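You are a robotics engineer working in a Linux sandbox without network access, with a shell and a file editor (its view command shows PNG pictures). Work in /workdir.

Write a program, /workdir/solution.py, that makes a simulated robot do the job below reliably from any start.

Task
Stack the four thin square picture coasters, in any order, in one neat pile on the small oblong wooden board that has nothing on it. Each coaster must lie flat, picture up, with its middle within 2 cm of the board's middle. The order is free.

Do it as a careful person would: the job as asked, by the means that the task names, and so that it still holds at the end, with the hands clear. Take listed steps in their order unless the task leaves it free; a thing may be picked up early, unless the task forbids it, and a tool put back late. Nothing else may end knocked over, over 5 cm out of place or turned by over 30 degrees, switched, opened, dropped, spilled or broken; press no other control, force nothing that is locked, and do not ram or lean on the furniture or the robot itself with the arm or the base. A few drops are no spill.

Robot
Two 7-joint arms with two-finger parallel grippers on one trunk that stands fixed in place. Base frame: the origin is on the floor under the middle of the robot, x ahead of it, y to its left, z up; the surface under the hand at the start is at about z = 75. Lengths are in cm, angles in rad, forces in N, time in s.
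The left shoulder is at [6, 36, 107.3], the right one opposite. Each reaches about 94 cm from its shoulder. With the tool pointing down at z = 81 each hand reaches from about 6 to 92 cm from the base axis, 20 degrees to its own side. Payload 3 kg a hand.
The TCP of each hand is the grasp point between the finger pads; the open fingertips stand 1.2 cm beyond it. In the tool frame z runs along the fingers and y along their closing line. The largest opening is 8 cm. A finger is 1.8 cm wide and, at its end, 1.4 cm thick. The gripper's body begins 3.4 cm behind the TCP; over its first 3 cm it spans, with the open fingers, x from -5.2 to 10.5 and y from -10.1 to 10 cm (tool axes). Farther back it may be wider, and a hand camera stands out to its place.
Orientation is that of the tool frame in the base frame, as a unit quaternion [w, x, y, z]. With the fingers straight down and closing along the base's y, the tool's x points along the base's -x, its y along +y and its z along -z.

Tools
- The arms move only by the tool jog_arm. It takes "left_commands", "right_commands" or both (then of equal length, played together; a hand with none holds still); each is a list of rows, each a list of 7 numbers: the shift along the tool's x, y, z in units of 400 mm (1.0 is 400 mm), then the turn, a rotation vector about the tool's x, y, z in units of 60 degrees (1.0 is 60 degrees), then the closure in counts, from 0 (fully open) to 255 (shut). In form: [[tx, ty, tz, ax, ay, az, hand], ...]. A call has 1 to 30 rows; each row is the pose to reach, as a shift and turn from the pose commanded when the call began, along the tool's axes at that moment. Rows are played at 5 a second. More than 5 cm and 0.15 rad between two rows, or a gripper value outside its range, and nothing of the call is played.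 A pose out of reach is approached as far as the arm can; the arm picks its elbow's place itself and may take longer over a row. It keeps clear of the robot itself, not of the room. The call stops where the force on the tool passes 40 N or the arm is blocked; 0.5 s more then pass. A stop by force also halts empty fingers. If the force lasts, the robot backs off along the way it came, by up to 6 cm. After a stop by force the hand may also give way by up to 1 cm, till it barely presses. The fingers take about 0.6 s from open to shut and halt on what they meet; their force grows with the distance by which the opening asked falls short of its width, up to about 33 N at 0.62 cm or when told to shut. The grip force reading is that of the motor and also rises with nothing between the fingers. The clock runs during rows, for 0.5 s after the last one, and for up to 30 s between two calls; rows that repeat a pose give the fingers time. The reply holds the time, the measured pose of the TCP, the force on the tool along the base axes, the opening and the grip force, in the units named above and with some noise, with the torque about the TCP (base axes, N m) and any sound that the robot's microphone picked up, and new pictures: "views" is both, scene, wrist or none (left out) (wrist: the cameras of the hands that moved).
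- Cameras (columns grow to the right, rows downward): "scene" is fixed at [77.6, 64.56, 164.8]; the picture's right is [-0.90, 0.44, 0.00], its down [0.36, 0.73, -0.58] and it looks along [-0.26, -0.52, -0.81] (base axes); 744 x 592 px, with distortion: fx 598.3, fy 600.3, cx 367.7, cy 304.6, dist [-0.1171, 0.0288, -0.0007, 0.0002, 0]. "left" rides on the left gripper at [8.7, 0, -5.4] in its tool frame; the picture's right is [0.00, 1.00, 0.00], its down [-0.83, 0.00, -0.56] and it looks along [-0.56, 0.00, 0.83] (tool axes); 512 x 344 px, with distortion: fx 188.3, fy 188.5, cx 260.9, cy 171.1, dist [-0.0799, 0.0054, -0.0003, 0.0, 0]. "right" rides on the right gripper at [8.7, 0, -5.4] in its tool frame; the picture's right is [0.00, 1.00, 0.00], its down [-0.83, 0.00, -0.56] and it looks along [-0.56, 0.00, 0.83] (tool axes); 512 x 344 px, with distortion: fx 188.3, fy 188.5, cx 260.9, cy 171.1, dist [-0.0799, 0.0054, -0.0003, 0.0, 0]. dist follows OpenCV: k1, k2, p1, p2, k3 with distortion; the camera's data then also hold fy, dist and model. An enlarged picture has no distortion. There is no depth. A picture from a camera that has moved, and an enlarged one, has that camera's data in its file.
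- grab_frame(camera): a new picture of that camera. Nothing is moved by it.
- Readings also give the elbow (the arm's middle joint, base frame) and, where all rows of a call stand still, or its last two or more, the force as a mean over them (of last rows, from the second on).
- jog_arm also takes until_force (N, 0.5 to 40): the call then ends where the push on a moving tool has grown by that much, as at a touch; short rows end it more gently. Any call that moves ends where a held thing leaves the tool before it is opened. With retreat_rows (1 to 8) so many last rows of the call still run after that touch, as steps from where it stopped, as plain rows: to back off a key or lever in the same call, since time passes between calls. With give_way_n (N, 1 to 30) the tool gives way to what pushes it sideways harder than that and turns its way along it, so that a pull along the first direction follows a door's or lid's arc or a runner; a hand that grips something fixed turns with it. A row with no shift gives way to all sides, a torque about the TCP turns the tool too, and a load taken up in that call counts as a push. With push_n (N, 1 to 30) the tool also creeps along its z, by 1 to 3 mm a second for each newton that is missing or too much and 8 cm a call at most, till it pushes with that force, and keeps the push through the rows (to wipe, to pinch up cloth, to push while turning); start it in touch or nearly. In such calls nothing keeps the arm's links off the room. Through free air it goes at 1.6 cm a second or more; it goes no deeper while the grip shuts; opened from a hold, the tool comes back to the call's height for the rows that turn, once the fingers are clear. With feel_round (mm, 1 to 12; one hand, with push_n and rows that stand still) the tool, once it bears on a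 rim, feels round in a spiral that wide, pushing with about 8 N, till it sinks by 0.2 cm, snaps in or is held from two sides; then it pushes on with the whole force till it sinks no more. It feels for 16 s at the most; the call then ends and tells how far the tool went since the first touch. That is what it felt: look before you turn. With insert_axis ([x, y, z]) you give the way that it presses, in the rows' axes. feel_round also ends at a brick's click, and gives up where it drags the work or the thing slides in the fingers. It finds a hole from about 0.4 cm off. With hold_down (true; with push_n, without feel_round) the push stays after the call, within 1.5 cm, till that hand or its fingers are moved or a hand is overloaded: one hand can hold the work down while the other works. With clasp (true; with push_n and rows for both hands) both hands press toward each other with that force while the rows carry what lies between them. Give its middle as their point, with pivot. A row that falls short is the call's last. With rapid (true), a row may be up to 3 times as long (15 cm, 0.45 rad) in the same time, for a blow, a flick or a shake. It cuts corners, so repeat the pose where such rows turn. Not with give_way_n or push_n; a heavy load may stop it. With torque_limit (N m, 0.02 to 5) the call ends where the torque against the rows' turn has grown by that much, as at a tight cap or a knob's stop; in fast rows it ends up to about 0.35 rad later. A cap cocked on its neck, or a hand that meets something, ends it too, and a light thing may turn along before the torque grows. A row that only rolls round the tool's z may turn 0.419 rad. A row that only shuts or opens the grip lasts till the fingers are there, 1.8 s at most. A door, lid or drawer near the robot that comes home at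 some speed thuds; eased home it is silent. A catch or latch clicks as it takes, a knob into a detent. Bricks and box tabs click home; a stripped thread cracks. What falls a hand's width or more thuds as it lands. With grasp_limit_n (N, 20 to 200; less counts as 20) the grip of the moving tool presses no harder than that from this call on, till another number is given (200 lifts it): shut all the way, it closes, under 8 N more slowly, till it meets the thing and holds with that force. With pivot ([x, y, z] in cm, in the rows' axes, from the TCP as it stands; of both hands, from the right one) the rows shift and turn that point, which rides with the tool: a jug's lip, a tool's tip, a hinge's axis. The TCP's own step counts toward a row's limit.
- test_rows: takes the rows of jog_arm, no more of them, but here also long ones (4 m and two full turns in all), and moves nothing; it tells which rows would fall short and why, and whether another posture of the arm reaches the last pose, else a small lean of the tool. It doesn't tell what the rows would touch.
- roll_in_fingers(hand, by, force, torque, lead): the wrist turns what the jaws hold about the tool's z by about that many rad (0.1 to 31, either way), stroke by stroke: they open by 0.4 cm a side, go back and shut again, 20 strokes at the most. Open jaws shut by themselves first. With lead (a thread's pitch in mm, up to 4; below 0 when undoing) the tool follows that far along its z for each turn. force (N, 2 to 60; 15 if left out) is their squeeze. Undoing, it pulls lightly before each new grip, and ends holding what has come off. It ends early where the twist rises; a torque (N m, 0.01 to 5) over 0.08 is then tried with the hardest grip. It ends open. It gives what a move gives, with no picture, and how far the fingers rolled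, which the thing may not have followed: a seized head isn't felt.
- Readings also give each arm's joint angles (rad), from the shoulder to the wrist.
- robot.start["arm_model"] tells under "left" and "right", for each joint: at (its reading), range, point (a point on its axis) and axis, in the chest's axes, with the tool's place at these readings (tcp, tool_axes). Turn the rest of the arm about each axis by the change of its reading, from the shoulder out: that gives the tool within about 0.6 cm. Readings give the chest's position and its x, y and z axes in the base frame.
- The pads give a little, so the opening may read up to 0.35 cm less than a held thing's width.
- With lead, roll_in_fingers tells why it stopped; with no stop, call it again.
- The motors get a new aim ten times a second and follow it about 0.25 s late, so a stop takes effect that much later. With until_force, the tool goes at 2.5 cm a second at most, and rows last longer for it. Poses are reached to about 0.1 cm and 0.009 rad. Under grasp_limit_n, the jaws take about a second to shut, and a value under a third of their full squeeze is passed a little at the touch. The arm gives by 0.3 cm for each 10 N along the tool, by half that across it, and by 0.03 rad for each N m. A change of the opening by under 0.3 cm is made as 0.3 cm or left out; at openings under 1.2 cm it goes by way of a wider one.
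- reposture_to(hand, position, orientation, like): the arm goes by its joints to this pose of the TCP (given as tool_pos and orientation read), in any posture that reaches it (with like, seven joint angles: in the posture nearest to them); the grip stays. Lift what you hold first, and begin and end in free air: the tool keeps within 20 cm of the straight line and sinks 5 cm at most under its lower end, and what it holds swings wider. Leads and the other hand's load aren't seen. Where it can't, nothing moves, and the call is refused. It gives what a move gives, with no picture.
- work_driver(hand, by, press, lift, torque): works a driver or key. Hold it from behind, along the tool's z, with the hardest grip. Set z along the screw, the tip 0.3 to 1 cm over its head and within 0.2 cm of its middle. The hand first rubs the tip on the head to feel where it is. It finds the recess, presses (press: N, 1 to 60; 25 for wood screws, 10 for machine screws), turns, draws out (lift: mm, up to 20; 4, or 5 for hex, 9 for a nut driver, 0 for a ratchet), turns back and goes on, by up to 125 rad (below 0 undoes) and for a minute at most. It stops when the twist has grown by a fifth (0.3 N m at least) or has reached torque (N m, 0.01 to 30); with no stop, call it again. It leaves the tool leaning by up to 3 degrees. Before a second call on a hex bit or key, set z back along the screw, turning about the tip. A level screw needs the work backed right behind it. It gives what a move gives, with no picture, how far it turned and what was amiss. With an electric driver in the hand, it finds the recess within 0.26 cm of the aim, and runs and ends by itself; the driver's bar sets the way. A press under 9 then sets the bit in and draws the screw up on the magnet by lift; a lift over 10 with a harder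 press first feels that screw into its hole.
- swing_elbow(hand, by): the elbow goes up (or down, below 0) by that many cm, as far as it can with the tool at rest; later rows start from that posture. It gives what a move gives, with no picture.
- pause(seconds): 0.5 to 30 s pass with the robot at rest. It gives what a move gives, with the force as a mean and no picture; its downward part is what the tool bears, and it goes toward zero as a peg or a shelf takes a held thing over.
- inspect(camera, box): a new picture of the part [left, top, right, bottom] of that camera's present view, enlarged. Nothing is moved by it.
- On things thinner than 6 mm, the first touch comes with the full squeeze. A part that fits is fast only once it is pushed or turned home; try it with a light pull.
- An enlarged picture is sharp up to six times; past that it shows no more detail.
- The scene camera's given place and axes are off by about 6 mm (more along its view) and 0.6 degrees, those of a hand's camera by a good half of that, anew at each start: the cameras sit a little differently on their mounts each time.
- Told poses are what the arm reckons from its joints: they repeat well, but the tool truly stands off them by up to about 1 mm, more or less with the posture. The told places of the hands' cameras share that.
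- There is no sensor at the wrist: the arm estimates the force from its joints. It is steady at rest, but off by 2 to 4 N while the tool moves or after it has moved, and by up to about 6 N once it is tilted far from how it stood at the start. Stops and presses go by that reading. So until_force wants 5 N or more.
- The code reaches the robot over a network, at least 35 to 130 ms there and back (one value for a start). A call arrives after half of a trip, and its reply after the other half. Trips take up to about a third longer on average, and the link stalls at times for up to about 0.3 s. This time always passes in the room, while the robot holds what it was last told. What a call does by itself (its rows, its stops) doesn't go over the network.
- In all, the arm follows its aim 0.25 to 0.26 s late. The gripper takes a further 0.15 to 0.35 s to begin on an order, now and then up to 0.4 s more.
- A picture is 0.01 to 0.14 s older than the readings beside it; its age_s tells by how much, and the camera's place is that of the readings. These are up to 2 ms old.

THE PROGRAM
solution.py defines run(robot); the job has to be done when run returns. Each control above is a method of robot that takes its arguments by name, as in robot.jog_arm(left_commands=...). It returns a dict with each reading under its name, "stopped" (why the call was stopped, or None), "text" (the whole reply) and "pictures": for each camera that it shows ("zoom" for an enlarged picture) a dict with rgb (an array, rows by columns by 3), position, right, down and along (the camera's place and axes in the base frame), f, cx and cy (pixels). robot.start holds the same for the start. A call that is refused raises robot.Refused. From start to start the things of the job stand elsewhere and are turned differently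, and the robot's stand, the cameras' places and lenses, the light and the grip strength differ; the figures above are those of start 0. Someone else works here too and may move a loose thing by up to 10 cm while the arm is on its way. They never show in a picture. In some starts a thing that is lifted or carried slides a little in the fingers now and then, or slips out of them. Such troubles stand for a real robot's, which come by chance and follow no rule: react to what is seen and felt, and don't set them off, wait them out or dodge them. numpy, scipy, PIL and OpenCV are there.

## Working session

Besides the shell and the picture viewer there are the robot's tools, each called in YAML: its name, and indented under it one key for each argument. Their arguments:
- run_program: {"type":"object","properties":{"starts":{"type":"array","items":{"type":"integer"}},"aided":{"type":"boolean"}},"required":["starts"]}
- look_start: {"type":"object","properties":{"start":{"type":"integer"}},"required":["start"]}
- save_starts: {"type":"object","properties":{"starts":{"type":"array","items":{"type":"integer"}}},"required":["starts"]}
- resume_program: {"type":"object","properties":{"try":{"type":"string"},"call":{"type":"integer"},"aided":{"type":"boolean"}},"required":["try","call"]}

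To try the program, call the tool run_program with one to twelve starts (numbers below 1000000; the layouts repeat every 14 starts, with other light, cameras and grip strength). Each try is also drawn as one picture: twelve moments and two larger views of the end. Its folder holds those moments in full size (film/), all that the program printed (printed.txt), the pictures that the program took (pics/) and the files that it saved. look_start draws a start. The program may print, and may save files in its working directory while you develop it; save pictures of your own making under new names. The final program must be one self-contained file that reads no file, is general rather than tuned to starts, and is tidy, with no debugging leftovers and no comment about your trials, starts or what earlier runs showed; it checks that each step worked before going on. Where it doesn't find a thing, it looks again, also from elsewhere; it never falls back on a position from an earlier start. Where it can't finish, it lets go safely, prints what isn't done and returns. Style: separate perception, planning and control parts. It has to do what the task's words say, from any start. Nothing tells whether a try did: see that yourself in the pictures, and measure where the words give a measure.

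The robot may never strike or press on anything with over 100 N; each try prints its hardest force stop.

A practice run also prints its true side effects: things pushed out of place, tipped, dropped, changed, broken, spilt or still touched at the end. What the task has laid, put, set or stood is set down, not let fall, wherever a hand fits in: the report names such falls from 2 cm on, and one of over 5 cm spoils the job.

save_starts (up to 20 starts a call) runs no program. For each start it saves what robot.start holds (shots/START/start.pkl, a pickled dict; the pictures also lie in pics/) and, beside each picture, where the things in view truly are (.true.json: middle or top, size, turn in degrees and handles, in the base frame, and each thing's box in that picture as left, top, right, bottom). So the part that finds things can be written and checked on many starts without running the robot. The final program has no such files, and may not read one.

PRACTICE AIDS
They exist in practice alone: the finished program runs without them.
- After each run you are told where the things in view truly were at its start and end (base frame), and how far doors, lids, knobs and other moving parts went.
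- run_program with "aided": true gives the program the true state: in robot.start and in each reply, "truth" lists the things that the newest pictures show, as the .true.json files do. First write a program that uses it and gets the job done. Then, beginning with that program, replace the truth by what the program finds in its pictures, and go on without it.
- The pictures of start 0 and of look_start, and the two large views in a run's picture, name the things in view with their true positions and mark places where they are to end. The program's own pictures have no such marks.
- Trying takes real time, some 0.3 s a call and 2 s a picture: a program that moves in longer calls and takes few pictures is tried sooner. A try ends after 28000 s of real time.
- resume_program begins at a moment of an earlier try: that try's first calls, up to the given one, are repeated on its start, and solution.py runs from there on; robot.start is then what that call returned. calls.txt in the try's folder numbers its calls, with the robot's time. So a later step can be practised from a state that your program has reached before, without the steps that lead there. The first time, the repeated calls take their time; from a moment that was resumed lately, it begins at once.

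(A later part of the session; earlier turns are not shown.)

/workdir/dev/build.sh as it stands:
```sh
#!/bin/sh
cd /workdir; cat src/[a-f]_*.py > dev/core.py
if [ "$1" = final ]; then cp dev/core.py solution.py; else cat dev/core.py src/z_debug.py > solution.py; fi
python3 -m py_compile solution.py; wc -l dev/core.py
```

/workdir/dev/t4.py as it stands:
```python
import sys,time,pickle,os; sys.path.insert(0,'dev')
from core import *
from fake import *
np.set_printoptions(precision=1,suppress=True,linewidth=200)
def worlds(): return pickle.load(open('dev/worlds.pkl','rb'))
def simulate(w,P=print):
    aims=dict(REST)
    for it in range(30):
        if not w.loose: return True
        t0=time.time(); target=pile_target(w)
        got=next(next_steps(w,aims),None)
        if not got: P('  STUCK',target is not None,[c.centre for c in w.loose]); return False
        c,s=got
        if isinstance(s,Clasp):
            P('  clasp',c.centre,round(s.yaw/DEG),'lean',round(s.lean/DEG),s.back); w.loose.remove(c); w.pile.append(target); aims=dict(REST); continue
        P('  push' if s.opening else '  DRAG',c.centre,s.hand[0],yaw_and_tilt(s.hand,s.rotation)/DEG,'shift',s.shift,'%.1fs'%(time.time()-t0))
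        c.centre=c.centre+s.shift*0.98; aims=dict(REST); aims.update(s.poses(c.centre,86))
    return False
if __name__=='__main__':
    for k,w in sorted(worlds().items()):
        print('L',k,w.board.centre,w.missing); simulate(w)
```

View /tmp/ends023.png

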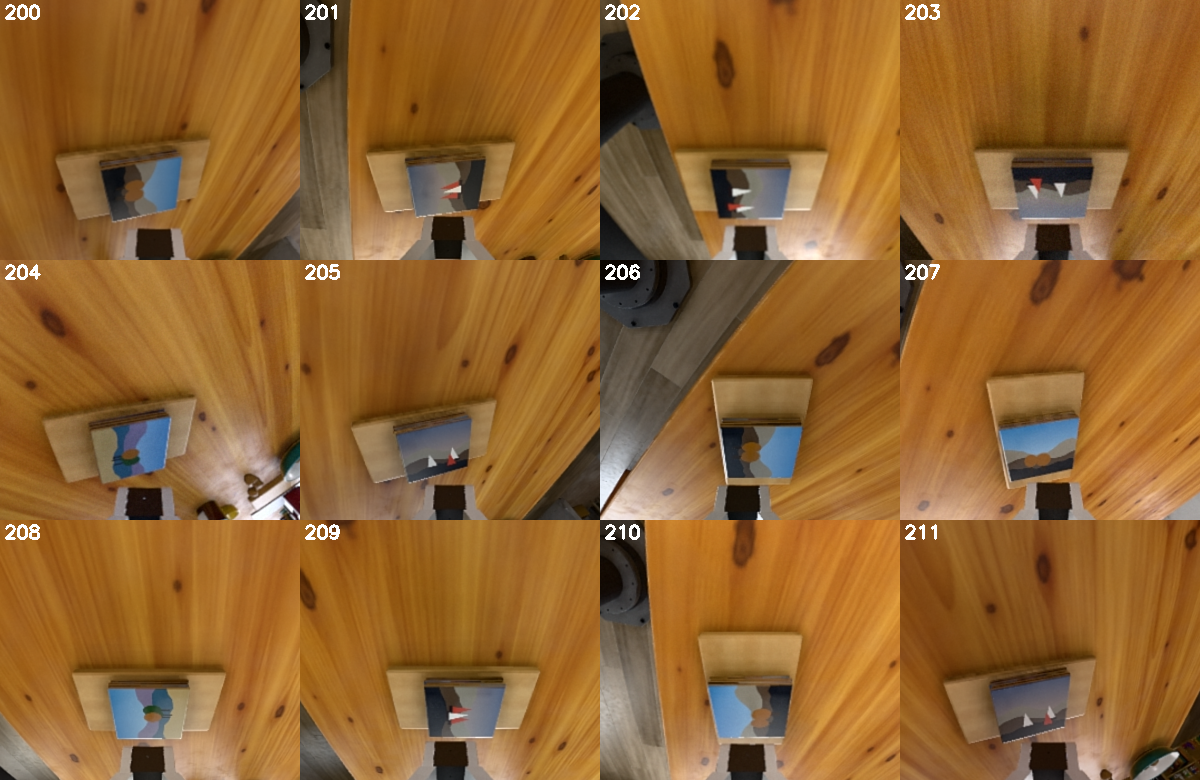

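run_program:
  starts: [212,213,3014,3015,3016,3017,3018,3019,3020,3021,3022,3023]

```text
start 212: the program ran to its end; ended at 201 s after 67 calls; force stops 0; side effects: none; picture: runs/024_start212/film.png
truly, at the start (base frame, cm): coaster middle [58.7, -42.4, 75.2], turned 48.0 degrees; fruit board middle [70.8, 0.2, 75.6], turned 151.0 degrees; coaster middle [52.2, 36.6, 75.2], turned -114.0 degrees; coaster middle [52.4, -23.4, 75.2], turned -71.0 degrees; coaster middle [68.6, 17.5, 75.2], turned 7.0 degrees; table sponge middle [78.5, -42.0, 76.7]; lid middle [92.0, -39.0, 84.9], turned -100.0 degrees; orange middle [88.3, 42.1, 79.2], turned 134.0 degrees; apple middle [82.2, 49.5, 78.9], turned 132.0 degrees; damson jam jar middle [92.0, -39.0, 80.1], turned -100.0 degrees; speckled bowl middle [88.2, 47.5, 79.1], turned 90.0 degrees
truly, at the end (base frame, cm): coaster middle [70.7, 0.2, 77.9], turned -29.0 degrees; fruit board middle [70.8, 0.2, 75.6], turned 151.0 degrees; coaster middle [70.6, 0.2, 77.4], turned -120.0 degrees; coaster middle [70.7, 0.1, 76.9], turned -119.0 degrees; coaster middle [70.7, 0.1, 76.4], turned -29.0 degrees; table sponge middle [78.5, -42.0, 76.7]; apple middle [82.2, 49.5, 78.9], turned 132.0 degrees; lid middle [92.0, -39.0, 84.9], turned -100.0 degrees; orange middle [88.3, 42.1, 79.2], turned 134.0 degrees; speckled bowl middle [88.2, 47.5, 79.1], turned 90.0 degrees; damson jam jar middle [92.0, -39.0, 80.1], turned -100.0 degrees; cream jug middle [82.6, -62.2, 81.0], turned 150.0 degrees; clementine middle [92.9, 47.0, 78.2], turned 129.0 degrees; lemon middle [92.8, 53.6, 78.5], turned 124.0 degrees
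4 of 4 coasters are stacked on the board.

start 213: the program ran to its end; ended at 270 s after 88 calls; force stops 0; side effects: none; picture: runs/024_start213/film.png
truly, at the start (base frame, cm): coaster middle [61.0, -36.3, 75.2], turned -68.0 degrees; fruit board middle [57.9, 7.4, 75.6], turned 20.0 degrees; coaster middle [61.6, 45.1, 75.2], turned -71.0 degrees; coaster middle [62.4, -9.4, 75.2], turned 21.0 degrees; coaster middle [78.5, 6.1, 75.2], turned -4.0 degrees; table sponge middle [78.5, -37.0, 76.7]; lid middle [92.0, -34.0, 84.9], turned -100.0 degrees; damson jam jar middle [92.0, -34.0, 80.1], turned -100.0 degrees; shell dish middle [94.0, -46.0, 76.5], turned 90.0 degrees
truly, at the end (base frame, cm): coaster middle [58.5, 17.3, 77.4], turned -72.0 degrees; fruit board middle [58.6, 17.3, 75.6], turned 19.0 degrees; coaster middle [58.5, 17.3, 77.9], turned -71.0 degrees; coaster middle [58.6, 17.3, 76.4], turned 18.0 degrees; coaster middle [58.6, 17.4, 76.9], turned 19.0 degrees; table sponge middle [78.5, -37.0, 76.7]; lid middle [92.0, -34.0, 84.9], turned -100.0 degrees; apple middle [82.2, 54.5, 78.9], turned 132.0 degrees; orange middle [88.3, 47.1, 79.2], turned 134.0 degrees; cream jug middle [82.6, -57.2, 81.0], turned 150.0 degrees; damson jam jar middle [92.0, -34.0, 80.1], turned -100.0 degrees; speckled bowl middle [88.2, 52.5, 79.1], turned 90.0 degrees; clementine middle [92.9, 52.0, 78.2], turned 129.0 degrees; shell dish middle [94.0, -46.0, 76.5], turned 90.0 degrees
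4 of 4 coasters are stacked on the board.

start 3014: the program ran to its end; ended at 272 s after 88 calls; force stops 0; side effects: none; picture: runs/024_start3014/film.png
truly, at the start (base frame, cm): coaster middle [45.4, -10.9, 75.2], turned -1.0 degrees; fruit board middle [79.6, -6.6, 75.6], turned -169.0 degrees; coaster middle [40.8, 27.0, 75.2], turned -98.0 degrees; coaster middle [60.9, -26.0, 75.2], turned -177.0 degrees; coaster middle [46.4, 1.6, 75.2], turned -100.0 degrees; table sponge middle [63.5, -42.0, 76.7]; lid middle [77.0, -39.0, 84.9], turned -100.0 degrees; orange middle [73.3, 42.1, 79.2], turned 134.0 degrees; apple middle [67.2, 49.5, 78.9], turned 132.0 degrees; damson jam jar middle [77.0, -39.0, 80.1], turned -100.0 degrees; speckled bowl middle [73.2, 47.5, 79.1], turned 90.0 degrees; clementine middle [77.9, 47.0, 78.2], turned 129.0 degrees; lemon middle [77.8, 53.6, 78.5], turned 124.0 degrees; shell dish middle [79.0, -51.0, 76.5], turned 90.0 degrees
truly, at the end (base frame, cm): coaster middle [79.7, -6.7, 76.9], turned 10.0 degrees; fruit board middle [79.6, -6.6, 75.6], turned -169.0 degrees; coaster middle [79.8, -6.7, 77.9], turned -80.0 degrees; coaster middle [79.7, -6.7, 77.4], turned -169.0 degrees; coaster middle [79.7, -6.7, 76.4], turned -79.0 degrees; lid middle [77.0, -39.0, 84.9], turned -100.0 degrees; table sponge middle [63.5, -42.0, 76.7]; orange middle [73.3, 42.1, 79.2], turned 134.0 degrees; apple middle [67.2, 49.5, 78.9], turned 132.0 degrees; damson jam jar middle [77.0, -39.0, 80.1], turned -100.0 degrees; speckled bowl middle [73.2, 47.5, 79.1], turned 90.0 degrees; clementine middle [77.9, 47.0, 78.2], turned 129.0 degrees; lemon middle [77.8, 53.6, 78.5], turned 124.0 degrees;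 cream jug middle [67.6, -62.2, 81.0], turned 150.0 degrees; shell dish middle [79.0, -51.0, 76.5], turned 90.0 degrees; walnut middle [91.2, -37.6, 76.3], turned -17.0 degrees
4 of 4 coasters are stacked on the board.

start 3015: the program ran to its end; ended at 226 s after 68 calls; force stops 0; side effects: none; picture: runs/024_start3015/film.png
truly, at the start (base frame, cm): coaster middle [63.4, -27.3, 75.2], turned 159.0 degrees; fruit board middle [59.4, -1.4, 75.6], turned 16.0 degrees; coaster middle [52.3, 18.4, 75.2], turned -8.0 degrees; coaster middle [86.8, -17.6, 75.2], turned 77.0 degrees; coaster middle [87.4, 6.3, 75.2], turned 118.0 degrees; table sponge middle [78.5, -32.0, 76.7]; orange middle [88.3, 52.1, 79.2], turned 134.0 degrees; apple middle [82.2, 59.5, 78.9], turned 132.0 degrees
truly, at the end (base frame, cm): coaster middle [59.5, -1.4, 76.9], turned -163.0 degrees; fruit board middle [59.4, -1.4, 75.6], turned 16.0 degrees; coaster middle [59.4, -1.5, 76.4], turned 18.0 degrees; coaster middle [59.6, -1.4, 77.9], turned 106.0 degrees; coaster middle [59.5, -1.4, 77.4], turned 108.0 degrees; table sponge middle [78.5, -32.0, 76.7]; cream jug middle [82.6, -52.2, 81.0], turned 150.0 degrees; lid middle [92.0, -29.0, 84.9], turned -100.0 degrees; apple middle [82.2, 59.5, 78.9], turned 132.0 degrees; orange middle [88.3, 52.1, 79.2], turned 134.0 degrees; damson jam jar middle [92.0, -29.0, 80.1], turned -100.0 degrees; speckled bowl middle [88.2, 57.5, 79.1], turned 90.0 degrees; shell dish middle [94.0, -41.0, 76.5], turned 90.0 degrees
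4 of 4 coasters are stacked on the board.

start 3016: the program ran to its end; ended at 315 s after 102 calls; force stops 0; side effects: none; picture: runs/024_start3016/film.png
truly, at the start (base frame, cm): coaster middle [46.8, -29.7, 75.2], turned -28.0 degrees; fruit board middle [51.9, 1.9, 75.6], turned 178.0 degrees; coaster middle [51.8, 40.8, 75.2], turned 166.0 degrees; coaster middle [63.4, -41.2, 75.2], turned -100.0 degrees; coaster middle [88.0, 20.3, 75.2], turned 135.0 degrees; table sponge middle [73.5, -42.0, 76.7]; apple middle [77.2, 49.5, 78.9], turned 132.0 degrees; orange middle [83.3, 42.1, 79.2], turned 134.0 degrees; lid middle [87.0, -39.0, 84.9], turned -100.0 degrees
truly, at the end (base frame, cm): coaster middle [51.7, 1.7, 77.9], turned 0.0 degrees; fruit board middle [51.9, 1.9, 75.6], turned 178.0 degrees; coaster middle [51.8, 1.8, 76.4], turned 178.0 degrees; coaster middle [51.7, 1.8, 77.4], turned -91.0 degrees; coaster middle [52.0, 1.8, 76.9], turned 178.0 degrees; table sponge middle [73.5, -42.0, 76.7]; apple middle [77.2, 49.5, 78.9], turned 132.0 degrees; lid middle [87.0, -39.0, 84.9], turned -100.0 degrees; orange middle [83.3, 42.1, 79.2], turned 134.0 degrees; speckled bowl middle [83.2, 47.5, 79.1], turned 90.0 degrees; damson jam jar middle [87.0, -39.0, 80.1], turned -100.0 degrees; clementine middle [87.9, 47.0, 78.2], turned 129.0 degrees; cream jug middle [77.6, -62.2, 81.0], turned 150.0 degrees; lemon middle [87.8, 53.6, 78.5], turned 124.0 degrees; shell dish middle [89.0, -51.0, 76.5], turned 90.0 degrees
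Setback: a coaster is not seen where it is expected
Setback: a coaster lies 16.1 cm from where it is expected
4 of 4 coasters are stacked on the board.

start 3017: the program ran to its end; ended at 299 s after 95 calls; force stops 0; side effects: none; picture: runs/024_start3017/film.png
truly, at the start (base frame, cm): coaster middle [56.4, -13.0, 75.2], turned 3.0 degrees; fruit board middle [73.6, -3.1, 75.6], turned 3.0 degrees; coaster middle [60.3, 17.8, 75.2], turned -59.0 degrees; coaster middle [77.5, -17.1, 75.2], turned -171.0 degrees; coaster middle [83.1, 26.0, 75.2], turned -36.0 degrees; table sponge middle [78.5, -37.0, 76.7]; orange middle [88.3, 47.1, 79.2], turned 134.0 degrees; apple middle [82.2, 54.5, 78.9], turned 132.0 degrees; speckled bowl middle [88.2, 52.5, 79.1], turned 90.0 degrees; lid middle [92.0, -34.0, 84.9], turned -100.0 degrees; clementine middle [92.9, 52.0, 78.2], turned 129.0 degrees
truly, at the end (base frame, cm): coaster middle [73.8, -3.2, 76.4], turned 3.0 degrees; fruit board middle [73.6, -3.1, 75.6], turned 3.0 degrees; coaster middle [73.8, -3.2, 76.9], turned -87.0 degrees; coaster middle [74.0, -3.2, 77.4], turned -176.0 degrees; coaster middle [73.8, -3.2, 77.9], turned 2.0 degrees; table sponge middle [78.5, -37.0, 76.7]; lid middle [92.0, -34.0, 84.9], turned -100.0 degrees; apple middle [82.2, 54.5, 78.9], turned 132.0 degrees; orange middle [88.3, 47.1, 79.2], turned 134.0 degrees; cream jug middle [82.6, -57.2, 81.0], turned 150.0 degrees; damson jam jar middle [92.0, -34.0, 80.1], turned -100.0 degrees; speckled bowl middle [88.2, 52.5, 79.1], turned 90.0 degrees; clementine middle [92.9, 52.0, 78.2], turned 129.0 degrees; shell dish middle [94.0, -46.0, 76.5], turned 90.0 degrees
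Setback: a coaster lies 6.0 cm from where it is expected
Setback: the board is not seen where it was
4 of 4 coasters are stacked on the board.

start 3018: the program ran to its end; ended at 241 s after 76 calls; force stops 0; side effects: none; picture: runs/024_start3018/film.png
truly, at the start (base frame, cm): coaster middle [41.8, -41.6, 75.2], turned -70.0 degrees; fruit board middle [83.8, 3.8, 75.6], turned 143.0 degrees; coaster middle [45.4, 38.4, 75.2], turned -139.0 degrees; coaster middle [66.7, -14.7, 75.2], turned -22.0 degrees; coaster middle [47.9, 22.6, 75.2], turned 142.0 degrees; table sponge middle [68.5, -37.0, 76.7]; orange middle [78.3, 47.1, 79.2], turned 134.0 degrees; apple middle [72.2, 54.5, 78.9], turned 132.0 degrees; lid middle [82.0, -34.0, 84.9], turned -100.0 degrees; speckled bowl middle [78.2, 52.5, 79.1], turned 90.0 degrees; damson jam jar middle [82.0, -34.0, 80.1], turned -100.0 degrees; clementine middle [82.9, 52.0, 78.2], turned 129.0 degrees; lemon middle [82.8, 58.6, 78.5], turned 124.0 degrees
truly, at the end (base frame, cm): coaster middle [83.8, 3.7, 77.9], turned -126.0 degrees; fruit board middle [83.8, 3.8, 75.6], turned 143.0 degrees; coaster middle [83.8, 3.6, 77.4], turned 143.0 degrees; coaster middle [83.8, 3.6, 76.4], turned -37.0 degrees; coaster middle [84.0, 3.7, 76.9], turned 144.0 degrees; table sponge middle [68.5, -37.0, 76.7]; lid middle [82.0, -34.0, 84.9], turned -100.0 degrees; orange middle [78.3, 47.1, 79.2], turned 134.0 degrees; apple middle [72.2, 54.5, 78.9], turned 132.0 degrees; damson jam jar middle [82.0, -34.0, 80.1], turned -100.0 degrees; cream jug middle [72.6, -57.2, 81.0], turned 150.0 degrees; speckled bowl middle [78.2, 52.5, 79.1], turned 90.0 degrees; clementine middle [82.9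, 52.0, 78.2], turned 129.0 degrees; shell dish middle [84.0, -46.0, 76.5], turned 90.0 degrees; lemon middle [82.8, 58.6, 78.5], turned 124.0 degrees; walnut middle [95.3, -43.0, 76.3], turned -117.0 degrees
4 of 4 coasters are stacked on the board.

start 3019: the program ran to its end; ended at 285 s after 88 calls; force stops 0; side effects: none; picture: runs/024_start3019/film.png
truly, at the start (base frame, cm): coaster middle [83.6, -28.1, 75.2], turned -79.0 degrees; fruit board middle [84.9, 0.3, 75.6], turned 15.0 degrees; coaster middle [48.2, 22.3, 75.2], turned -31.0 degrees; coaster middle [60.7, -43.5, 75.2], turned 29.0 degrees; coaster middle [64.1, -1.7, 75.2], turned 6.0 degrees; table sponge middle [73.5, -42.0, 76.7]; lid middle [87.0, -39.0, 84.9], turned -100.0 degrees; damson jam jar middle [87.0, -39.0, 80.1], turned -100.0 degrees; cream jug middle [77.6, -62.2, 81.0], turned 150.0 degrees; shell dish middle [89.0, -51.0, 76.5], turned 90.0 degrees; orange middle [83.3, 42.1, 79.2], turned 134.0 degrees
truly, at the end (base frame, cm): coaster middle [84.9, 0.3, 77.4], turned -74.0 degrees; fruit board middle [84.9, 0.3, 75.6], turned 15.0 degrees; coaster middle [84.9, 0.3, 76.9], turned 16.0 degrees; coaster middle [84.9, 0.3, 77.9], turned 16.0 degrees; coaster middle [84.8, 0.4, 76.4], turned 16.0 degrees; table sponge middle [73.5, -42.0, 76.7]; apple middle [77.2, 49.5, 78.9], turned 132.0 degrees; lid middle [87.0, -39.0, 84.9], turned -100.0 degrees; orange middle [83.3, 42.1, 79.2], turned 134.0 degrees; speckled bowl middle [83.2, 47.5, 79.1], turned 90.0 degrees; damson jam jar middle [87.0, -39.0, 80.1], turned -100.0 degrees; clementine middle [87.9, 47.0, 78.2], turned 129.0 degrees; cream jug middle [77.6, -62.2, 81.0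], turned 150.0 degrees; lemon middle [87.8, 53.6, 78.5], turned 124.0 degrees; shell dish middle [89.0, -51.0, 76.5], turned 90.0 degrees
Setback: a coaster lies 5.3 cm from where it is expected
4 of 4 coasters are stacked on the board.

start 3020: the program ran to its end; ended at 247 s after 79 calls; force stops 0; side effects: none; picture: runs/024_start3020/film.png
truly, at the start (base frame, cm): coaster middle [64.7, -12.1, 75.2], turned 79.0 degrees; fruit board middle [52.7, 12.9, 75.6], turned 132.0 degrees; coaster middle [51.1, 36.2, 75.2], turned -65.0 degrees; coaster middle [80.2, -14.7, 75.2], turned 176.0 degrees; coaster middle [79.7, 12.8, 75.2], turned -48.0 degrees; table sponge middle [73.5, -32.0, 76.7]; lid middle [87.0, -29.0, 84.9], turned -100.0 degrees; damson jam jar middle [87.0, -29.0, 80.1], turned -100.0 degrees; shell dish middle [89.0, -41.0, 76.5], turned 90.0 degrees; cream jug middle [77.6, -52.2, 81.0], turned 150.0 degrees
truly, at the end (base frame, cm): coaster middle [52.7, 12.9, 76.4], turned 133.0 degrees; fruit board middle [52.7, 12.9, 75.6], turned 132.0 degrees; coaster middle [52.7, 12.9, 77.9], turned -46.0 degrees; coaster middle [52.6, 12.8, 77.4], turned -138.0 degrees; coaster middle [52.6, 12.7, 76.9], turned -46.0 degrees; table sponge middle [73.5, -32.0, 76.7]; lid middle [87.0, -29.0, 84.9], turned -100.0 degrees; cream jug middle [77.6, -52.2, 81.0], turned 150.0 degrees; orange middle [83.3, 52.1, 79.2], turned 134.0 degrees; damson jam jar middle [87.0, -29.0, 80.1], turned -100.0 degrees; speckled bowl middle [83.2, 57.5, 79.1], turned 90.0 degrees; shell dish middle [89.0, -41.0, 76.5], turned 90.0 degrees
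Setback: a coaster lies 2.8 cm from where it is expected
4 of 4 coasters are stacked on the board.

start 3021: the program ran to its end; ended at 351 s after 106 calls; force stops 0; side effects: none; picture: runs/024_start3021/film.png
truly, at the start (base frame, cm): coaster middle [53.9, -9.7, 75.2], turned -170.0 degrees; fruit board middle [59.1, 11.3, 75.6], turned -56.0 degrees; coaster middle [46.0, 43.4, 75.2], turned -13.0 degrees; coaster middle [68.7, -9.0, 75.2], turned -85.0 degrees; coaster middle [91.3, 29.1, 75.2], turned 29.0 degrees; table sponge middle [73.5, -32.0, 76.7]; lid middle [87.0, -29.0, 84.9], turned -100.0 degrees; damson jam jar middle [87.0, -29.0, 80.1], turned -100.0 degrees; apple middle [77.2, 59.5, 78.9], turned 132.0 degrees; orange middle [83.3, 52.1, 79.2], turned 134.0 degrees; speckled bowl middle [83.2, 57.5, 79.1], turned 90.0 degrees
truly, at the end (base frame, cm): coaster middle [59.2, 11.1, 76.4], turned -146.0 degrees; fruit board middle [59.1, 11.3, 75.6], turned -56.0 degrees; coaster middle [59.2, 11.2, 77.9], turned 35.0 degrees; coaster middle [59.1, 11.1, 76.9], turned -57.0 degrees; coaster middle [59.2, 11.2, 77.4], turned 35.0 degrees; table sponge middle [73.5, -32.0, 76.7]; lid middle [87.0, -29.0, 84.9], turned -100.0 degrees; cream jug middle [77.6, -52.2, 81.0], turned 150.0 degrees; orange middle [83.3, 52.1, 79.2], turned 134.0 degrees; damson jam jar middle [87.0, -29.0, 80.1], turned -100.0 degrees; apple middle [77.2, 59.5, 78.9], turned 132.0 degrees; speckled bowl middle [83.2, 57.5, 79.1], turned 90.0 degrees; shell dish middle [89.0, -41.0, 76.5], turned 90.0 degrees; clementine middle [87.9, 57.0, 78.2], turned 129.0 degrees
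Setback: the board is not seen where it was
Setback: a coaster is not seen where it is expected
4 of 4 coasters are stacked on the board.

start 3022: the program ran to its end; ended at 294 s after 95 calls; force stops 0; side effects: none; picture: runs/024_start3022/film.png
truly, at the start (base frame, cm): coaster middle [50.5, -32.3, 75.2], turned 107.0 degrees; fruit board middle [65.9, -0.3, 75.6], turned -7.0 degrees; coaster middle [46.3, 17.8, 75.2], turned -106.0 degrees; coaster middle [60.2, -17.1, 75.2], turned 79.0 degrees; coaster middle [66.4, 20.2, 75.2], turned -39.0 degrees; table sponge middle [73.5, -37.0, 76.7]; lid middle [87.0, -34.0, 84.9], turned -100.0 degrees; damson jam jar middle [87.0, -34.0, 80.1], turned -100.0 degrees; cream jug middle [77.6, -57.2, 81.0], turned 150.0 degrees; shell dish middle [89.0, -46.0, 76.5], turned 90.0 degrees; orange middle [83.4, 47.1, 79.2], turned 134.0 degrees
truly, at the end (base frame, cm): coaster middle [65.9, -0.6, 77.9], turned 83.0 degrees; fruit board middle [65.9, -0.3, 75.6], turned -7.0 degrees; coaster middle [65.8, -0.5, 77.4], turned -98.0 degrees; coaster middle [65.9, -0.6, 76.4], turned 85.0 degrees; coaster middle [65.8, -0.6, 76.9], turned -7.0 degrees; table sponge middle [73.5, -37.0, 76.7]; lid middle [87.0, -34.0, 84.9], turned -100.0 degrees; apple middle [77.2, 54.4, 78.9], turned 132.0 degrees; orange middle [83.4, 47.1, 79.2], turned 134.0 degrees; cream jug middle [77.6, -57.2, 81.0], turned 150.0 degrees; damson jam jar middle [87.0, -34.0, 80.1], turned -100.0 degrees; speckled bowl middle [83.2, 52.5, 79.1], turned 90.0 degrees; clementine middle [87.9, 51.9, 78.2], turned 129.0 degrees; shell dish middle [89.0, -46.0, 76.5], turned 90.0 degrees
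Setback: the board is not seen where it was
Setback: a fingertip stands on something
4 of 4 coasters are stacked on the board.

start 3023: the program ran to its end; ended at 293 s after 91 calls; force stops 0; side effects: none; picture: runs/024_start3023/film.png
truly, at the start (base frame, cm): coaster middle [65.5, -42.0, 75.2], turned 69.0 degrees; fruit board middle [71.2, 12.0, 75.6], turned 180.0 degrees; coaster middle [52.2, 48.0, 75.2], turned -120.0 degrees; coaster middle [63.2, -28.6, 75.2], turned 99.0 degrees; coaster middle [89.3, 33.0, 75.2], turned -96.0 degrees; apple middle [82.2, 59.4, 78.9], turned 132.0 degrees; orange middle [88.4, 52.1, 79.2], turned 134.0 degrees; table sponge middle [78.5, -32.0, 76.7]; speckled bowl middle [88.2, 57.5, 79.1], turned 90.0 degrees; clementine middle [92.9, 56.9, 78.2], turned 129.0 degrees
truly, at the end (base frame, cm): coaster middle [77.4, 12.6, 76.9], turned 90.0 degrees; fruit board middle [77.5, 12.6, 75.6], turned 179.0 degrees; coaster middle [77.3, 12.6, 77.4], turned -90.0 degrees; coaster middle [77.6, 12.5, 76.4], turned 88.0 degrees; coaster middle [77.3, 12.6, 77.9], turned -90.0 degrees; table sponge middle [78.5, -32.0, 76.7]; cream jug middle [82.6, -52.2, 81.0], turned 150.0 degrees; lid middle [92.0, -29.0, 84.9], turned -100.0 degrees; apple middle [82.2, 59.4, 78.9], turned 132.0 degrees; orange middle [88.4, 52.1, 79.2], turned 134.0 degrees; damson jam jar middle [92.0, -29.0, 80.1], turned -100.0 degrees; speckled bowl middle [88.2, 57.5, 79.1], turned 90.0 degrees; shell dish middle [94.0, -41.0, 76.5], turned 90.0 degrees
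4 of 4 coasters are stacked on the board.
```

```bash
cd /workdir && cp solution.py dev/solution_v4_final.py && sh dev/build.sh
```

```text
1354 dev/core.py
```

run_program:
  starts: [3016,3017,3021,3022,210]

```text
start 3016: the program ran to its end; ended at 296 s after 99 calls; force stops 0; side effects: none; picture: runs/025_start3016/film.png
truly, at the start (base frame, cm): coaster middle [46.8, -29.7, 75.2], turned -28.0 degrees; fruit board middle [51.9, 1.9, 75.6], turned 178.0 degrees; coaster middle [51.8, 40.8, 75.2], turned 166.0 degrees; coaster middle [63.4, -41.2, 75.2], turned -100.0 degrees; coaster middle [88.0, 20.3, 75.2], turned 135.0 degrees; table sponge middle [73.5, -42.0, 76.7]; apple middle [77.2, 49.5, 78.9], turned 132.0 degrees; orange middle [83.3, 42.1, 79.2], turned 134.0 degrees; lid middle [87.0, -39.0, 84.9], turned -100.0 degrees
truly, at the end (base frame, cm): coaster middle [58.3, 1.3, 76.4], turned -1.0 degrees; fruit board middle [58.6, 1.5, 75.6], turned 178.0 degrees; coaster middle [58.4, 1.3, 76.9], turned 179.0 degrees; coaster middle [58.2, 1.3, 77.4], turned -91.0 degrees; coaster middle [58.6, 1.3, 77.9], turned 88.0 degrees; table sponge middle [73.5, -42.0, 76.7]; apple middle [77.2, 49.5, 78.9], turned 132.0 degrees; lid middle [87.0, -39.0, 84.9], turned -100.0 degrees; orange middle [83.3, 42.1, 79.2], turned 134.0 degrees; speckled bowl middle [83.2, 47.5, 79.1], turned 90.0 degrees; damson jam jar middle [87.0, -39.0, 80.1], turned -100.0 degrees; clementine middle [87.9, 47.0, 78.2], turned 129.0 degrees; cream jug middle [77.6, -62.2, 81.0], turned 150.0 degrees; lemon middle [87.8, 53.6, 78.5], turned 124.0 degrees; shell dish middle [89.0, -51.0, 76.5], turned 90.0 degrees
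4 of 4 coasters are stacked on the board.

start 3017: the program ran to its end; ended at 260 s after 83 calls; force stops 0; side effects: none; picture: runs/025_start3017/film.png
truly, at the start (base frame, cm): coaster middle [56.4, -13.0, 75.2], turned 3.0 degrees; fruit board middle [73.6, -3.1, 75.6], turned 3.0 degrees; coaster middle [60.3, 17.8, 75.2], turned -59.0 degrees; coaster middle [77.5, -17.1, 75.2], turned -171.0 degrees; coaster middle [83.1, 26.0, 75.2], turned -36.0 degrees; table sponge middle [78.5, -37.0, 76.7]; orange middle [88.3, 47.1, 79.2], turned 134.0 degrees; apple middle [82.2, 54.5, 78.9], turned 132.0 degrees; speckled bowl middle [88.2, 52.5, 79.1], turned 90.0 degrees; lid middle [92.0, -34.0, 84.9], turned -100.0 degrees; clementine middle [92.9, 52.0, 78.2], turned 129.0 degrees
truly, at the end (base frame, cm): coaster middle [73.8, -3.2, 76.4], turned 3.0 degrees; fruit board middle [73.6, -3.1, 75.6], turned 3.0 degrees; coaster middle [73.8, -3.2, 76.9], turned -87.0 degrees; coaster middle [73.9, -3.2, 77.9], turned -177.0 degrees; coaster middle [73.7, -3.2, 77.4], turned 2.0 degrees; table sponge middle [78.5, -37.0, 76.7]; lid middle [92.0, -34.0, 84.9], turned -100.0 degrees; apple middle [82.2, 54.5, 78.9], turned 132.0 degrees; orange middle [88.3, 47.1, 79.2], turned 134.0 degrees; cream jug middle [82.6, -57.2, 81.0], turned 150.0 degrees; damson jam jar middle [92.0, -34.0, 80.1], turned -100.0 degrees; speckled bowl middle [88.2, 52.5, 79.1], turned 90.0 degrees; clementine middle [92.9, 52.0, 78.2], turned 129.0 degrees; shell dish middle [94.0, -46.0, 76.5], turned 90.0 degrees
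Setback: the board is not seen where it was
4 of 4 coasters are stacked on the board.

start 3021: the program ran to its end; ended at 369 s after 113 calls; force stops 0; side effects: none; picture: runs/025_start3021/film.png
truly, at the start (base frame, cm): coaster middle [53.9, -9.7, 75.2], turned -170.0 degrees; fruit board middle [59.1, 11.3, 75.6], turned -56.0 degrees; coaster middle [46.0, 43.4, 75.2], turned -13.0 degrees; coaster middle [68.7, -9.0, 75.2], turned -85.0 degrees; coaster middle [91.3, 29.1, 75.2], turned 29.0 degrees; table sponge middle [73.5, -32.0, 76.7]; lid middle [87.0, -29.0, 84.9], turned -100.0 degrees; damson jam jar middle [87.0, -29.0, 80.1], turned -100.0 degrees; apple middle [77.2, 59.5, 78.9], turned 132.0 degrees; orange middle [83.3, 52.1, 79.2], turned 134.0 degrees; speckled bowl middle [83.2, 57.5, 79.1], turned 90.0 degrees
truly, at the end (base frame, cm): coaster middle [63.3, 7.1, 76.4], turned -144.0 degrees; fruit board middle [63.4, 7.1, 75.6], turned -57.0 degrees; coaster middle [63.2, 6.9, 77.4], turned 34.0 degrees; coaster middle [63.3, 7.0, 76.9], turned -55.0 degrees; coaster middle [63.3, 7.0, 77.9], turned 35.0 degrees; table sponge middle [73.5, -32.0, 76.7]; lid middle [87.0, -29.0, 84.9], turned -100.0 degrees; cream jug middle [77.6, -52.2, 81.0], turned 150.0 degrees; orange middle [83.3, 52.1, 79.2], turned 134.0 degrees; damson jam jar middle [87.0, -29.0, 80.1], turned -100.0 degrees; apple middle [77.2, 59.5, 78.9], turned 132.0 degrees; speckled bowl middle [83.2, 57.5, 79.1], turned 90.0 degrees; shell dish middle [89.0, -41.0, 76.5], turned 90.0 degrees; clementine middle [87.9, 57.0, 78.2], turned 129.0 degrees
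Setback: the board is not seen where it was
Setback: the board is not seen where it was
4 of 4 coasters are stacked on the board.

start 3022: the program ran to its end; ended at 249 s after 81 calls; force stops 0; side effects: none; picture: runs/025_start3022/film.png
truly, at the start (base frame, cm): coaster middle [50.5, -32.3, 75.2], turned 107.0 degrees; fruit board middle [65.9, -0.3, 75.6], turned -7.0 degrees; coaster middle [46.3, 17.8, 75.2], turned -106.0 degrees; coaster middle [60.2, -17.1, 75.2], turned 79.0 degrees; coaster middle [66.4, 20.2, 75.2], turned -39.0 degrees; table sponge middle [73.5, -37.0, 76.7]; lid middle [87.0, -34.0, 84.9], turned -100.0 degrees; damson jam jar middle [87.0, -34.0, 80.1], turned -100.0 degrees; cream jug middle [77.6, -57.2, 81.0], turned 150.0 degrees; shell dish middle [89.0, -46.0, 76.5], turned 90.0 degrees; orange middle [83.4, 47.1, 79.2], turned 134.0 degrees
truly, at the end (base frame, cm): coaster middle [65.9, -0.5, 77.9], turned 83.0 degrees; fruit board middle [65.9, -0.3, 75.6], turned -7.0 degrees; coaster middle [65.8, -0.6, 77.4], turned -97.0 degrees; coaster middle [66.0, -0.6, 76.4], turned 84.0 degrees; coaster middle [65.8, -0.6, 76.9], turned -8.0 degrees; table sponge middle [73.5, -37.0, 76.7]; lid middle [87.0, -34.0, 84.9], turned -100.0 degrees; apple middle [77.2, 54.4, 78.9], turned 132.0 degrees; orange middle [83.4, 47.1, 79.2], turned 134.0 degrees; cream jug middle [77.6, -57.2, 81.0], turned 150.0 degrees; damson jam jar middle [87.0, -34.0, 80.1], turned -100.0 degrees; speckled bowl middle [83.2, 52.5, 79.1], turned 90.0 degrees; clementine middle [87.9, 51.9, 78.2], turned 129.0 degrees; shell dish middle [89.0, -46.0, 76.5], turned 90.0 degrees; lemon middle [87.8, 58.6,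 78.5], turned 124.0 degrees
Setback: the board is not seen where it was
4 of 4 coasters are stacked on the board.

start 210: the program ran to its end; ended at 219 s after 72 calls; force stops 0; side effects: none; picture: runs/025_start210/film.png
truly, at the start (base frame, cm): coaster middle [56.4, -13.5, 75.2], turned -118.0 degrees; fruit board middle [59.2, 4.7, 75.6], turned -77.0 degrees; coaster middle [54.8, 44.6, 75.2], turned 81.0 degrees; coaster middle [79.6, -17.5, 75.2], turned -94.0 degrees; coaster middle [71.5, 29.9, 75.2], turned -109.0 degrees; table sponge middle [78.5, -37.0, 76.7]; apple middle [82.2, 54.5, 78.9], turned 132.0 degrees; lid middle [92.0, -34.0, 84.9], turned -100.0 degrees; orange middle [88.3, 47.1, 79.2], turned 134.0 degrees
truly, at the end (base frame, cm): coaster middle [59.3, 4.6, 76.4], turned -77.0 degrees; fruit board middle [59.2, 4.7, 75.6], turned -77.0 degrees; coaster middle [59.3, 4.5, 77.9], turned 103.0 degrees; coaster middle [59.4, 4.6, 76.9], turned -78.0 degrees; coaster middle [59.3, 4.6, 77.4], turned -76.0 degrees; table sponge middle [78.5, -37.0, 76.7]; lid middle [92.0, -34.0, 84.9], turned -100.0 degrees; apple middle [82.2, 54.5, 78.9], turned 132.0 degrees; orange middle [88.3, 47.1, 79.2], turned 134.0 degrees; cream jug middle [82.6, -57.2, 81.0], turned 150.0 degrees; damson jam jar middle [92.0, -34.0, 80.1], turned -100.0 degrees; speckled bowl middle [88.2, 52.5, 79.1], turned 90.0 degrees; clementine middle [92.9, 52.0, 78.2], turned 129.0 degrees; shell dish middle [94.0, -46.0, 76.5], turned 90.0 degrees
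Setback: a coaster is not seen where it is expected
4 of 4 coasters are stacked on the board.
```

```bash
cd /workdir && cp dev/solution_v4_final.py solution.py; for s in 3017 3021 3022 210; do echo "=== $s"; grep -B7 "PRINT Setback" runs/025_start$s/log.txt | cut -c1-220; done; for s in 3016 3017 3021 3022; do echo "== $s board scores"; grep "locate.*z75.00" runs/025_start$s/log.txt | grep "3 views" | sed 's/.*->//' | tr '\n' ' '; echo; done; ls dev
```

```text
=== 3017
[ 43 136.8]   close  -> None lag [0.22 0.37 0.1 ] [-0.16 -0.21 -0.11]
[ 45 144.1]   carry S([73.7 -3.2] 3 z77.20 s0.99) 78.70 -> None lag [ 0.09  0.3  -0.03] [ 0.06 -0.43 -0.07]
[ 45 144.1]   find_slabs 3 views [19.00 11.00 1.20] 75.00   -> [] 
[ 45 144.1]   locate 3 views S([73.7 -3.2] 3 z75.00 s0.99)  -> None 
[ 45 144.1]   track_board 3 views S([73.7 -3.2] 3 z77.20 s0.99) -> None S([73.7 -3.2] 3 z75.00 s0.99)
[ 47 152.6]   carry S([71.78 14.5 ] -37 z75.00 s0.98) 78.70 -> None lag [0.25 0.39 0.05] [-0.13 -0.23 -0.19]
[ 48 155.8]   stack raised the board is not seen where it was 
[ 48 155.8] PRINT Setback: the board is not seen where it was
=== 3021
[ 15  53.7]   close  -> None lag [ 0.07  0.36 -0.08] [ 0.11 -0.35 -0.03]
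[ 17  61.3]   carry S([59.14 11.15] 34 z76.20 s0.99) 77.70 -> None lag [-0.14  0.25 -0.1 ] [ 0.25 -0.33  0.02]
[ 17  61.3]   find_slabs 3 views [19.00 11.00 1.20] 75.00   -> [] 
[ 17  61.3]   locate 3 views S([59.14 11.15] -56 z75.00 s0.99)  -> None 
[ 17  61.3]   track_board 3 views S([59.14 11.15] 34 z76.20 s0.99) -> None S([59.14 11.15] -56 z75.00 s0.99)
[ 19  69.8]   carry S([53.96 -9.83] 10 z75.00 s0.99) 77.70 -> None lag [ 0.03  0.39 -0.12] [ 0.09 -0.31 -0.01]
[ 20  73.1]   stack raised the board is not seen where it was 
[ 20  73.1] PRINT Setback: the board is not seen where it was
--
[ 31 110.6]   close  -> None lag [ 0.    0.34 -0.07] [ 0.11 -0.41 -0.05]
[ 33 117.8]   carry S([63.3   6.95] 35 z76.20 s0.96) 77.70 -> None lag [-0.12  0.29 -0.12] [ 0.23 -0.3  -0.02]
[ 33 117.8]   find_slabs 3 views [19.00 11.00 1.20] 75.00   -> [] 
[ 33 117.8]   locate 3 views S([63.3   6.95] -55 z75.00 s0.96)  -> None 
[ 33 117.8]   track_board 3 views S([63.3   6.95] 35 z76.20 s0.96) -> None S([63.3   6.95] -55 z75.00 s0.96)
[ 35 125.8]   carry S([ 53.99 -10.  ] 10 z75.00 s0.99) 77.70 -> None lag [ 0.03  0.39 -0.12] [ 0.1  -0.33 -0.03]
[ 36 129.1]   stack raised the board is not seen where it was 
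[ 36 129.1] PRINT Setback: the board is not seen where it was
=== 3022
[ 15  54.1]   close  -> None lag [0.19 0.32 0.04] [-0.04 -0.33 -0.05]
[ 17  60.8]   carry S([65.88 -0.54] -7 z76.20 s0.99) 77.70 -> None lag [ 0.18  0.35 -0.  ] [-0.   -0.35 -0.08]
[ 17  60.8]   find_slabs 3 views [19.00 11.00 1.20] 75.00   -> [] 
[ 17  60.8]   locate 3 views S([65.88 -0.54] -7 z75.00 s0.99)  -> None 
[ 17  60.8]   track_board 3 views S([65.88 -0.54] -7 z76.20 s0.99) -> None S([65.88 -0.54] -7 z75.00 s0.99)
[ 19  68.4]   carry S([ 60.06 -17.2 ] -12 z75.00 s0.98) 77.70 -> None lag [ 0.22  0.36 -0.02] [-0.05 -0.29 -0.06]
[ 20  71.7]   stack raised the board is not seen where it was 
[ 20  71.7] PRINT Setback: the board is not seen where it was
=== 210
[ 22  74.6]   find_slabs 1 views [9.50 9.50 0.50] 75.00   -> [] 
[ 22  74.6]   locate 1 views S([ 79.56 -17.35] -4 z75.00 s0.97)    -> S([ 79.54 -17.36] -4 z75.00 s0.70) 
[ 22  74.6]   track_coaster 1 views S([ 79.56 -17.35] -4 z75.00 s0.97) -> 0.02 
[ 25  88.1]   find_slabs 1 views [9.50 9.50 0.50] 75.00   -> [] 
[ 25  88.1]   locate 1 views S([ 72.54 -12.36] -4 z75.00 s0.97)    -> None 
[ 25  88.1]   track_coaster 1 views S([ 72.54 -12.36] -4 z75.00 s0.97) -> None 
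[ 25  88.1]   slide raised a coaster is not seen where it is expected 
[ 25  88.1] PRINT Setback: a coaster is not seen where it is expected
== 3016 board scores
 S([58.43  1.35] -2 z75.00 s0.92)   S([58.56  1.51] -4 z75.00 s0.83)   S([58.58  1.35] -2 z75.00 s0.96)   S([58.55  1.48] -3 z75.00 s0.87)   S([58.6   1.38] -2 z75.00 s0.96)   S([58.55  1.42] -3 z75.00 s0.88)   S([58.61  1.37] -2 z75.00 s0.96)   S([58.58  1.44] -3 z75.00 s0.94)   S([58.59  1.38] -2 z75.00 s0.96)  
== 3017 board scores
 S([73.46 -3.42] 5 z75.00 s0.82)   S([73.64 -3.17] 3 z75.00 s0.97)   S([73.45 -3.4 ] 5 z75.00 s0.80)   S([73.65 -3.18] 3 z75.00 s0.96)   None   S([73.64 -3.19] 3 z75.00 s0.96)   None   S([73.6  -3.18] 3 z75.00 s0.95)   S([73.39 -3.29] 4 z75.00 s0.72)   S([73.63 -3.18] 3 z75.00 s0.96)  
== 3021 board scores
 None   S([63.3   6.95] -55 z75.00 s0.96)   None   S([63.27  6.93] -56 z75.00 s0.96)   S([63.55  7.07] -57 z75.00 s0.81)   S([63.25  6.91] -56 z75.00 s0.94)   S([63.36  6.95] -58 z75.00 s0.83)   S([63.29  6.96] -56 z75.00 s0.94)   S([63.33  6.94] -57 z75.00 s0.78)   S([63.28  6.96] -56 z75.00 s0.95)   S([63.46  7.09] -57 z75.00 s0.90)   S([63.26  6.94] -56 z75.00 s0.95)  
== 3022 board scores
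 None   S([65.86 -0.79] -7 z75.00 s0.70)   None   S([65.82 -0.7 ] -7 z75.00 s0.96)   None   S([65.8  -0.68] -7 z75.00 s0.96)   None   S([65.82 -0.67] -7 z75.00 s0.96)   None   S([65.87 -0.78] -7 z75.00 s0.93)  
anamap.py
build.sh
caps.py
core.py
e1.py
e2.py
e3.py
e4.py
e5.py
e6.py
e7.py
e8.py
e9.py
ed.py
ends.py
fake.py
fits.pkl
hack.py
ik.py
lib0.py
mont.py
rep.py
sb.py
sim.py
sol_010.py
solution_v4_final.py
t1.py
t10.py
t11.py
t12.py
t13.py
t2.py
t20.py
t21.py
t22.py
t23.py
t24.py
t25.py
t26.py
t27.py
t3.py
t4.py
t5.py
t6.py
t7.py
t8.py
t9.py
topv.py
worlds.pkl
```

```bash
cd /workdir && cat dev/rep.py; cat dev/t27.py | head -60
```

```text
import pickle, sys, numpy as np, json, cv2, os
np.set_printoptions(precision=2, suppress=True, linewidth=220)
def load(d, rgb=False):
    out={}
    with open(d+'/replies.pkl','rb') as f:
        while True:
            try: n,r=pickle.load(f)
            except EOFError: break
            out[n]=r
    import glob
    nums=sorted({os.path.basename(f).split('_')[0] for f in glob.glob(d+'/pics/*.png')},key=int)
    for num,r in zip(nums,[r for r in out.values() if r['pictures']]):
        for cam,p in r['pictures'].items():
            p['file']=f'{d}/pics/{num}_{cam}.png'
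            if rgb: p['rgb']=cv2.imread(p['file'])[...,::-1]
    return out
if __name__=='__main__':
    R=load(sys.argv[1])
    for n in map(int,sys.argv[3:]):
        r=R[n]; h=sys.argv[2]
        print(n,r['clock'],'p',np.array(r[h+'_tool_pos']),'F',np.array(r[h+'_ft_force']),'M',np.array(r[h+'_moment']),'w',r[h+'_grip_width'],r[h+'_finger_force'],'J',np.array(r[h+'_joint angles']), (r['stopped'] or '')[:20])
import sys,copy as cp; sys.path.insert(0,'/workdir/dev')
from t4 import *
W=worlds()
for k,c in [(5,(92.1,-18)),(5,(93.8,-13.7)),(6,(93.6,21.6)),(11,(99.4,23.3)),(13,(96.5,29.3)),(11,(96,25)),(5,(93,8))]:
    w=cp.deepcopy(W[k]); s=min(w.loose,key=lambda s:norm(s.centre-c)); s.centre=np.array(c,float); w.loose=[s]
    print(k,c,len(slide_route(Room(w,s),s,pile_target(w))),end=''); g=next(next_steps(w,REST),None)
    print(g and (g[1].hand,yaw_and_tilt(g[1].hand,g[1].rotation)/DEG,g[1].spot,g[1].shift))
```

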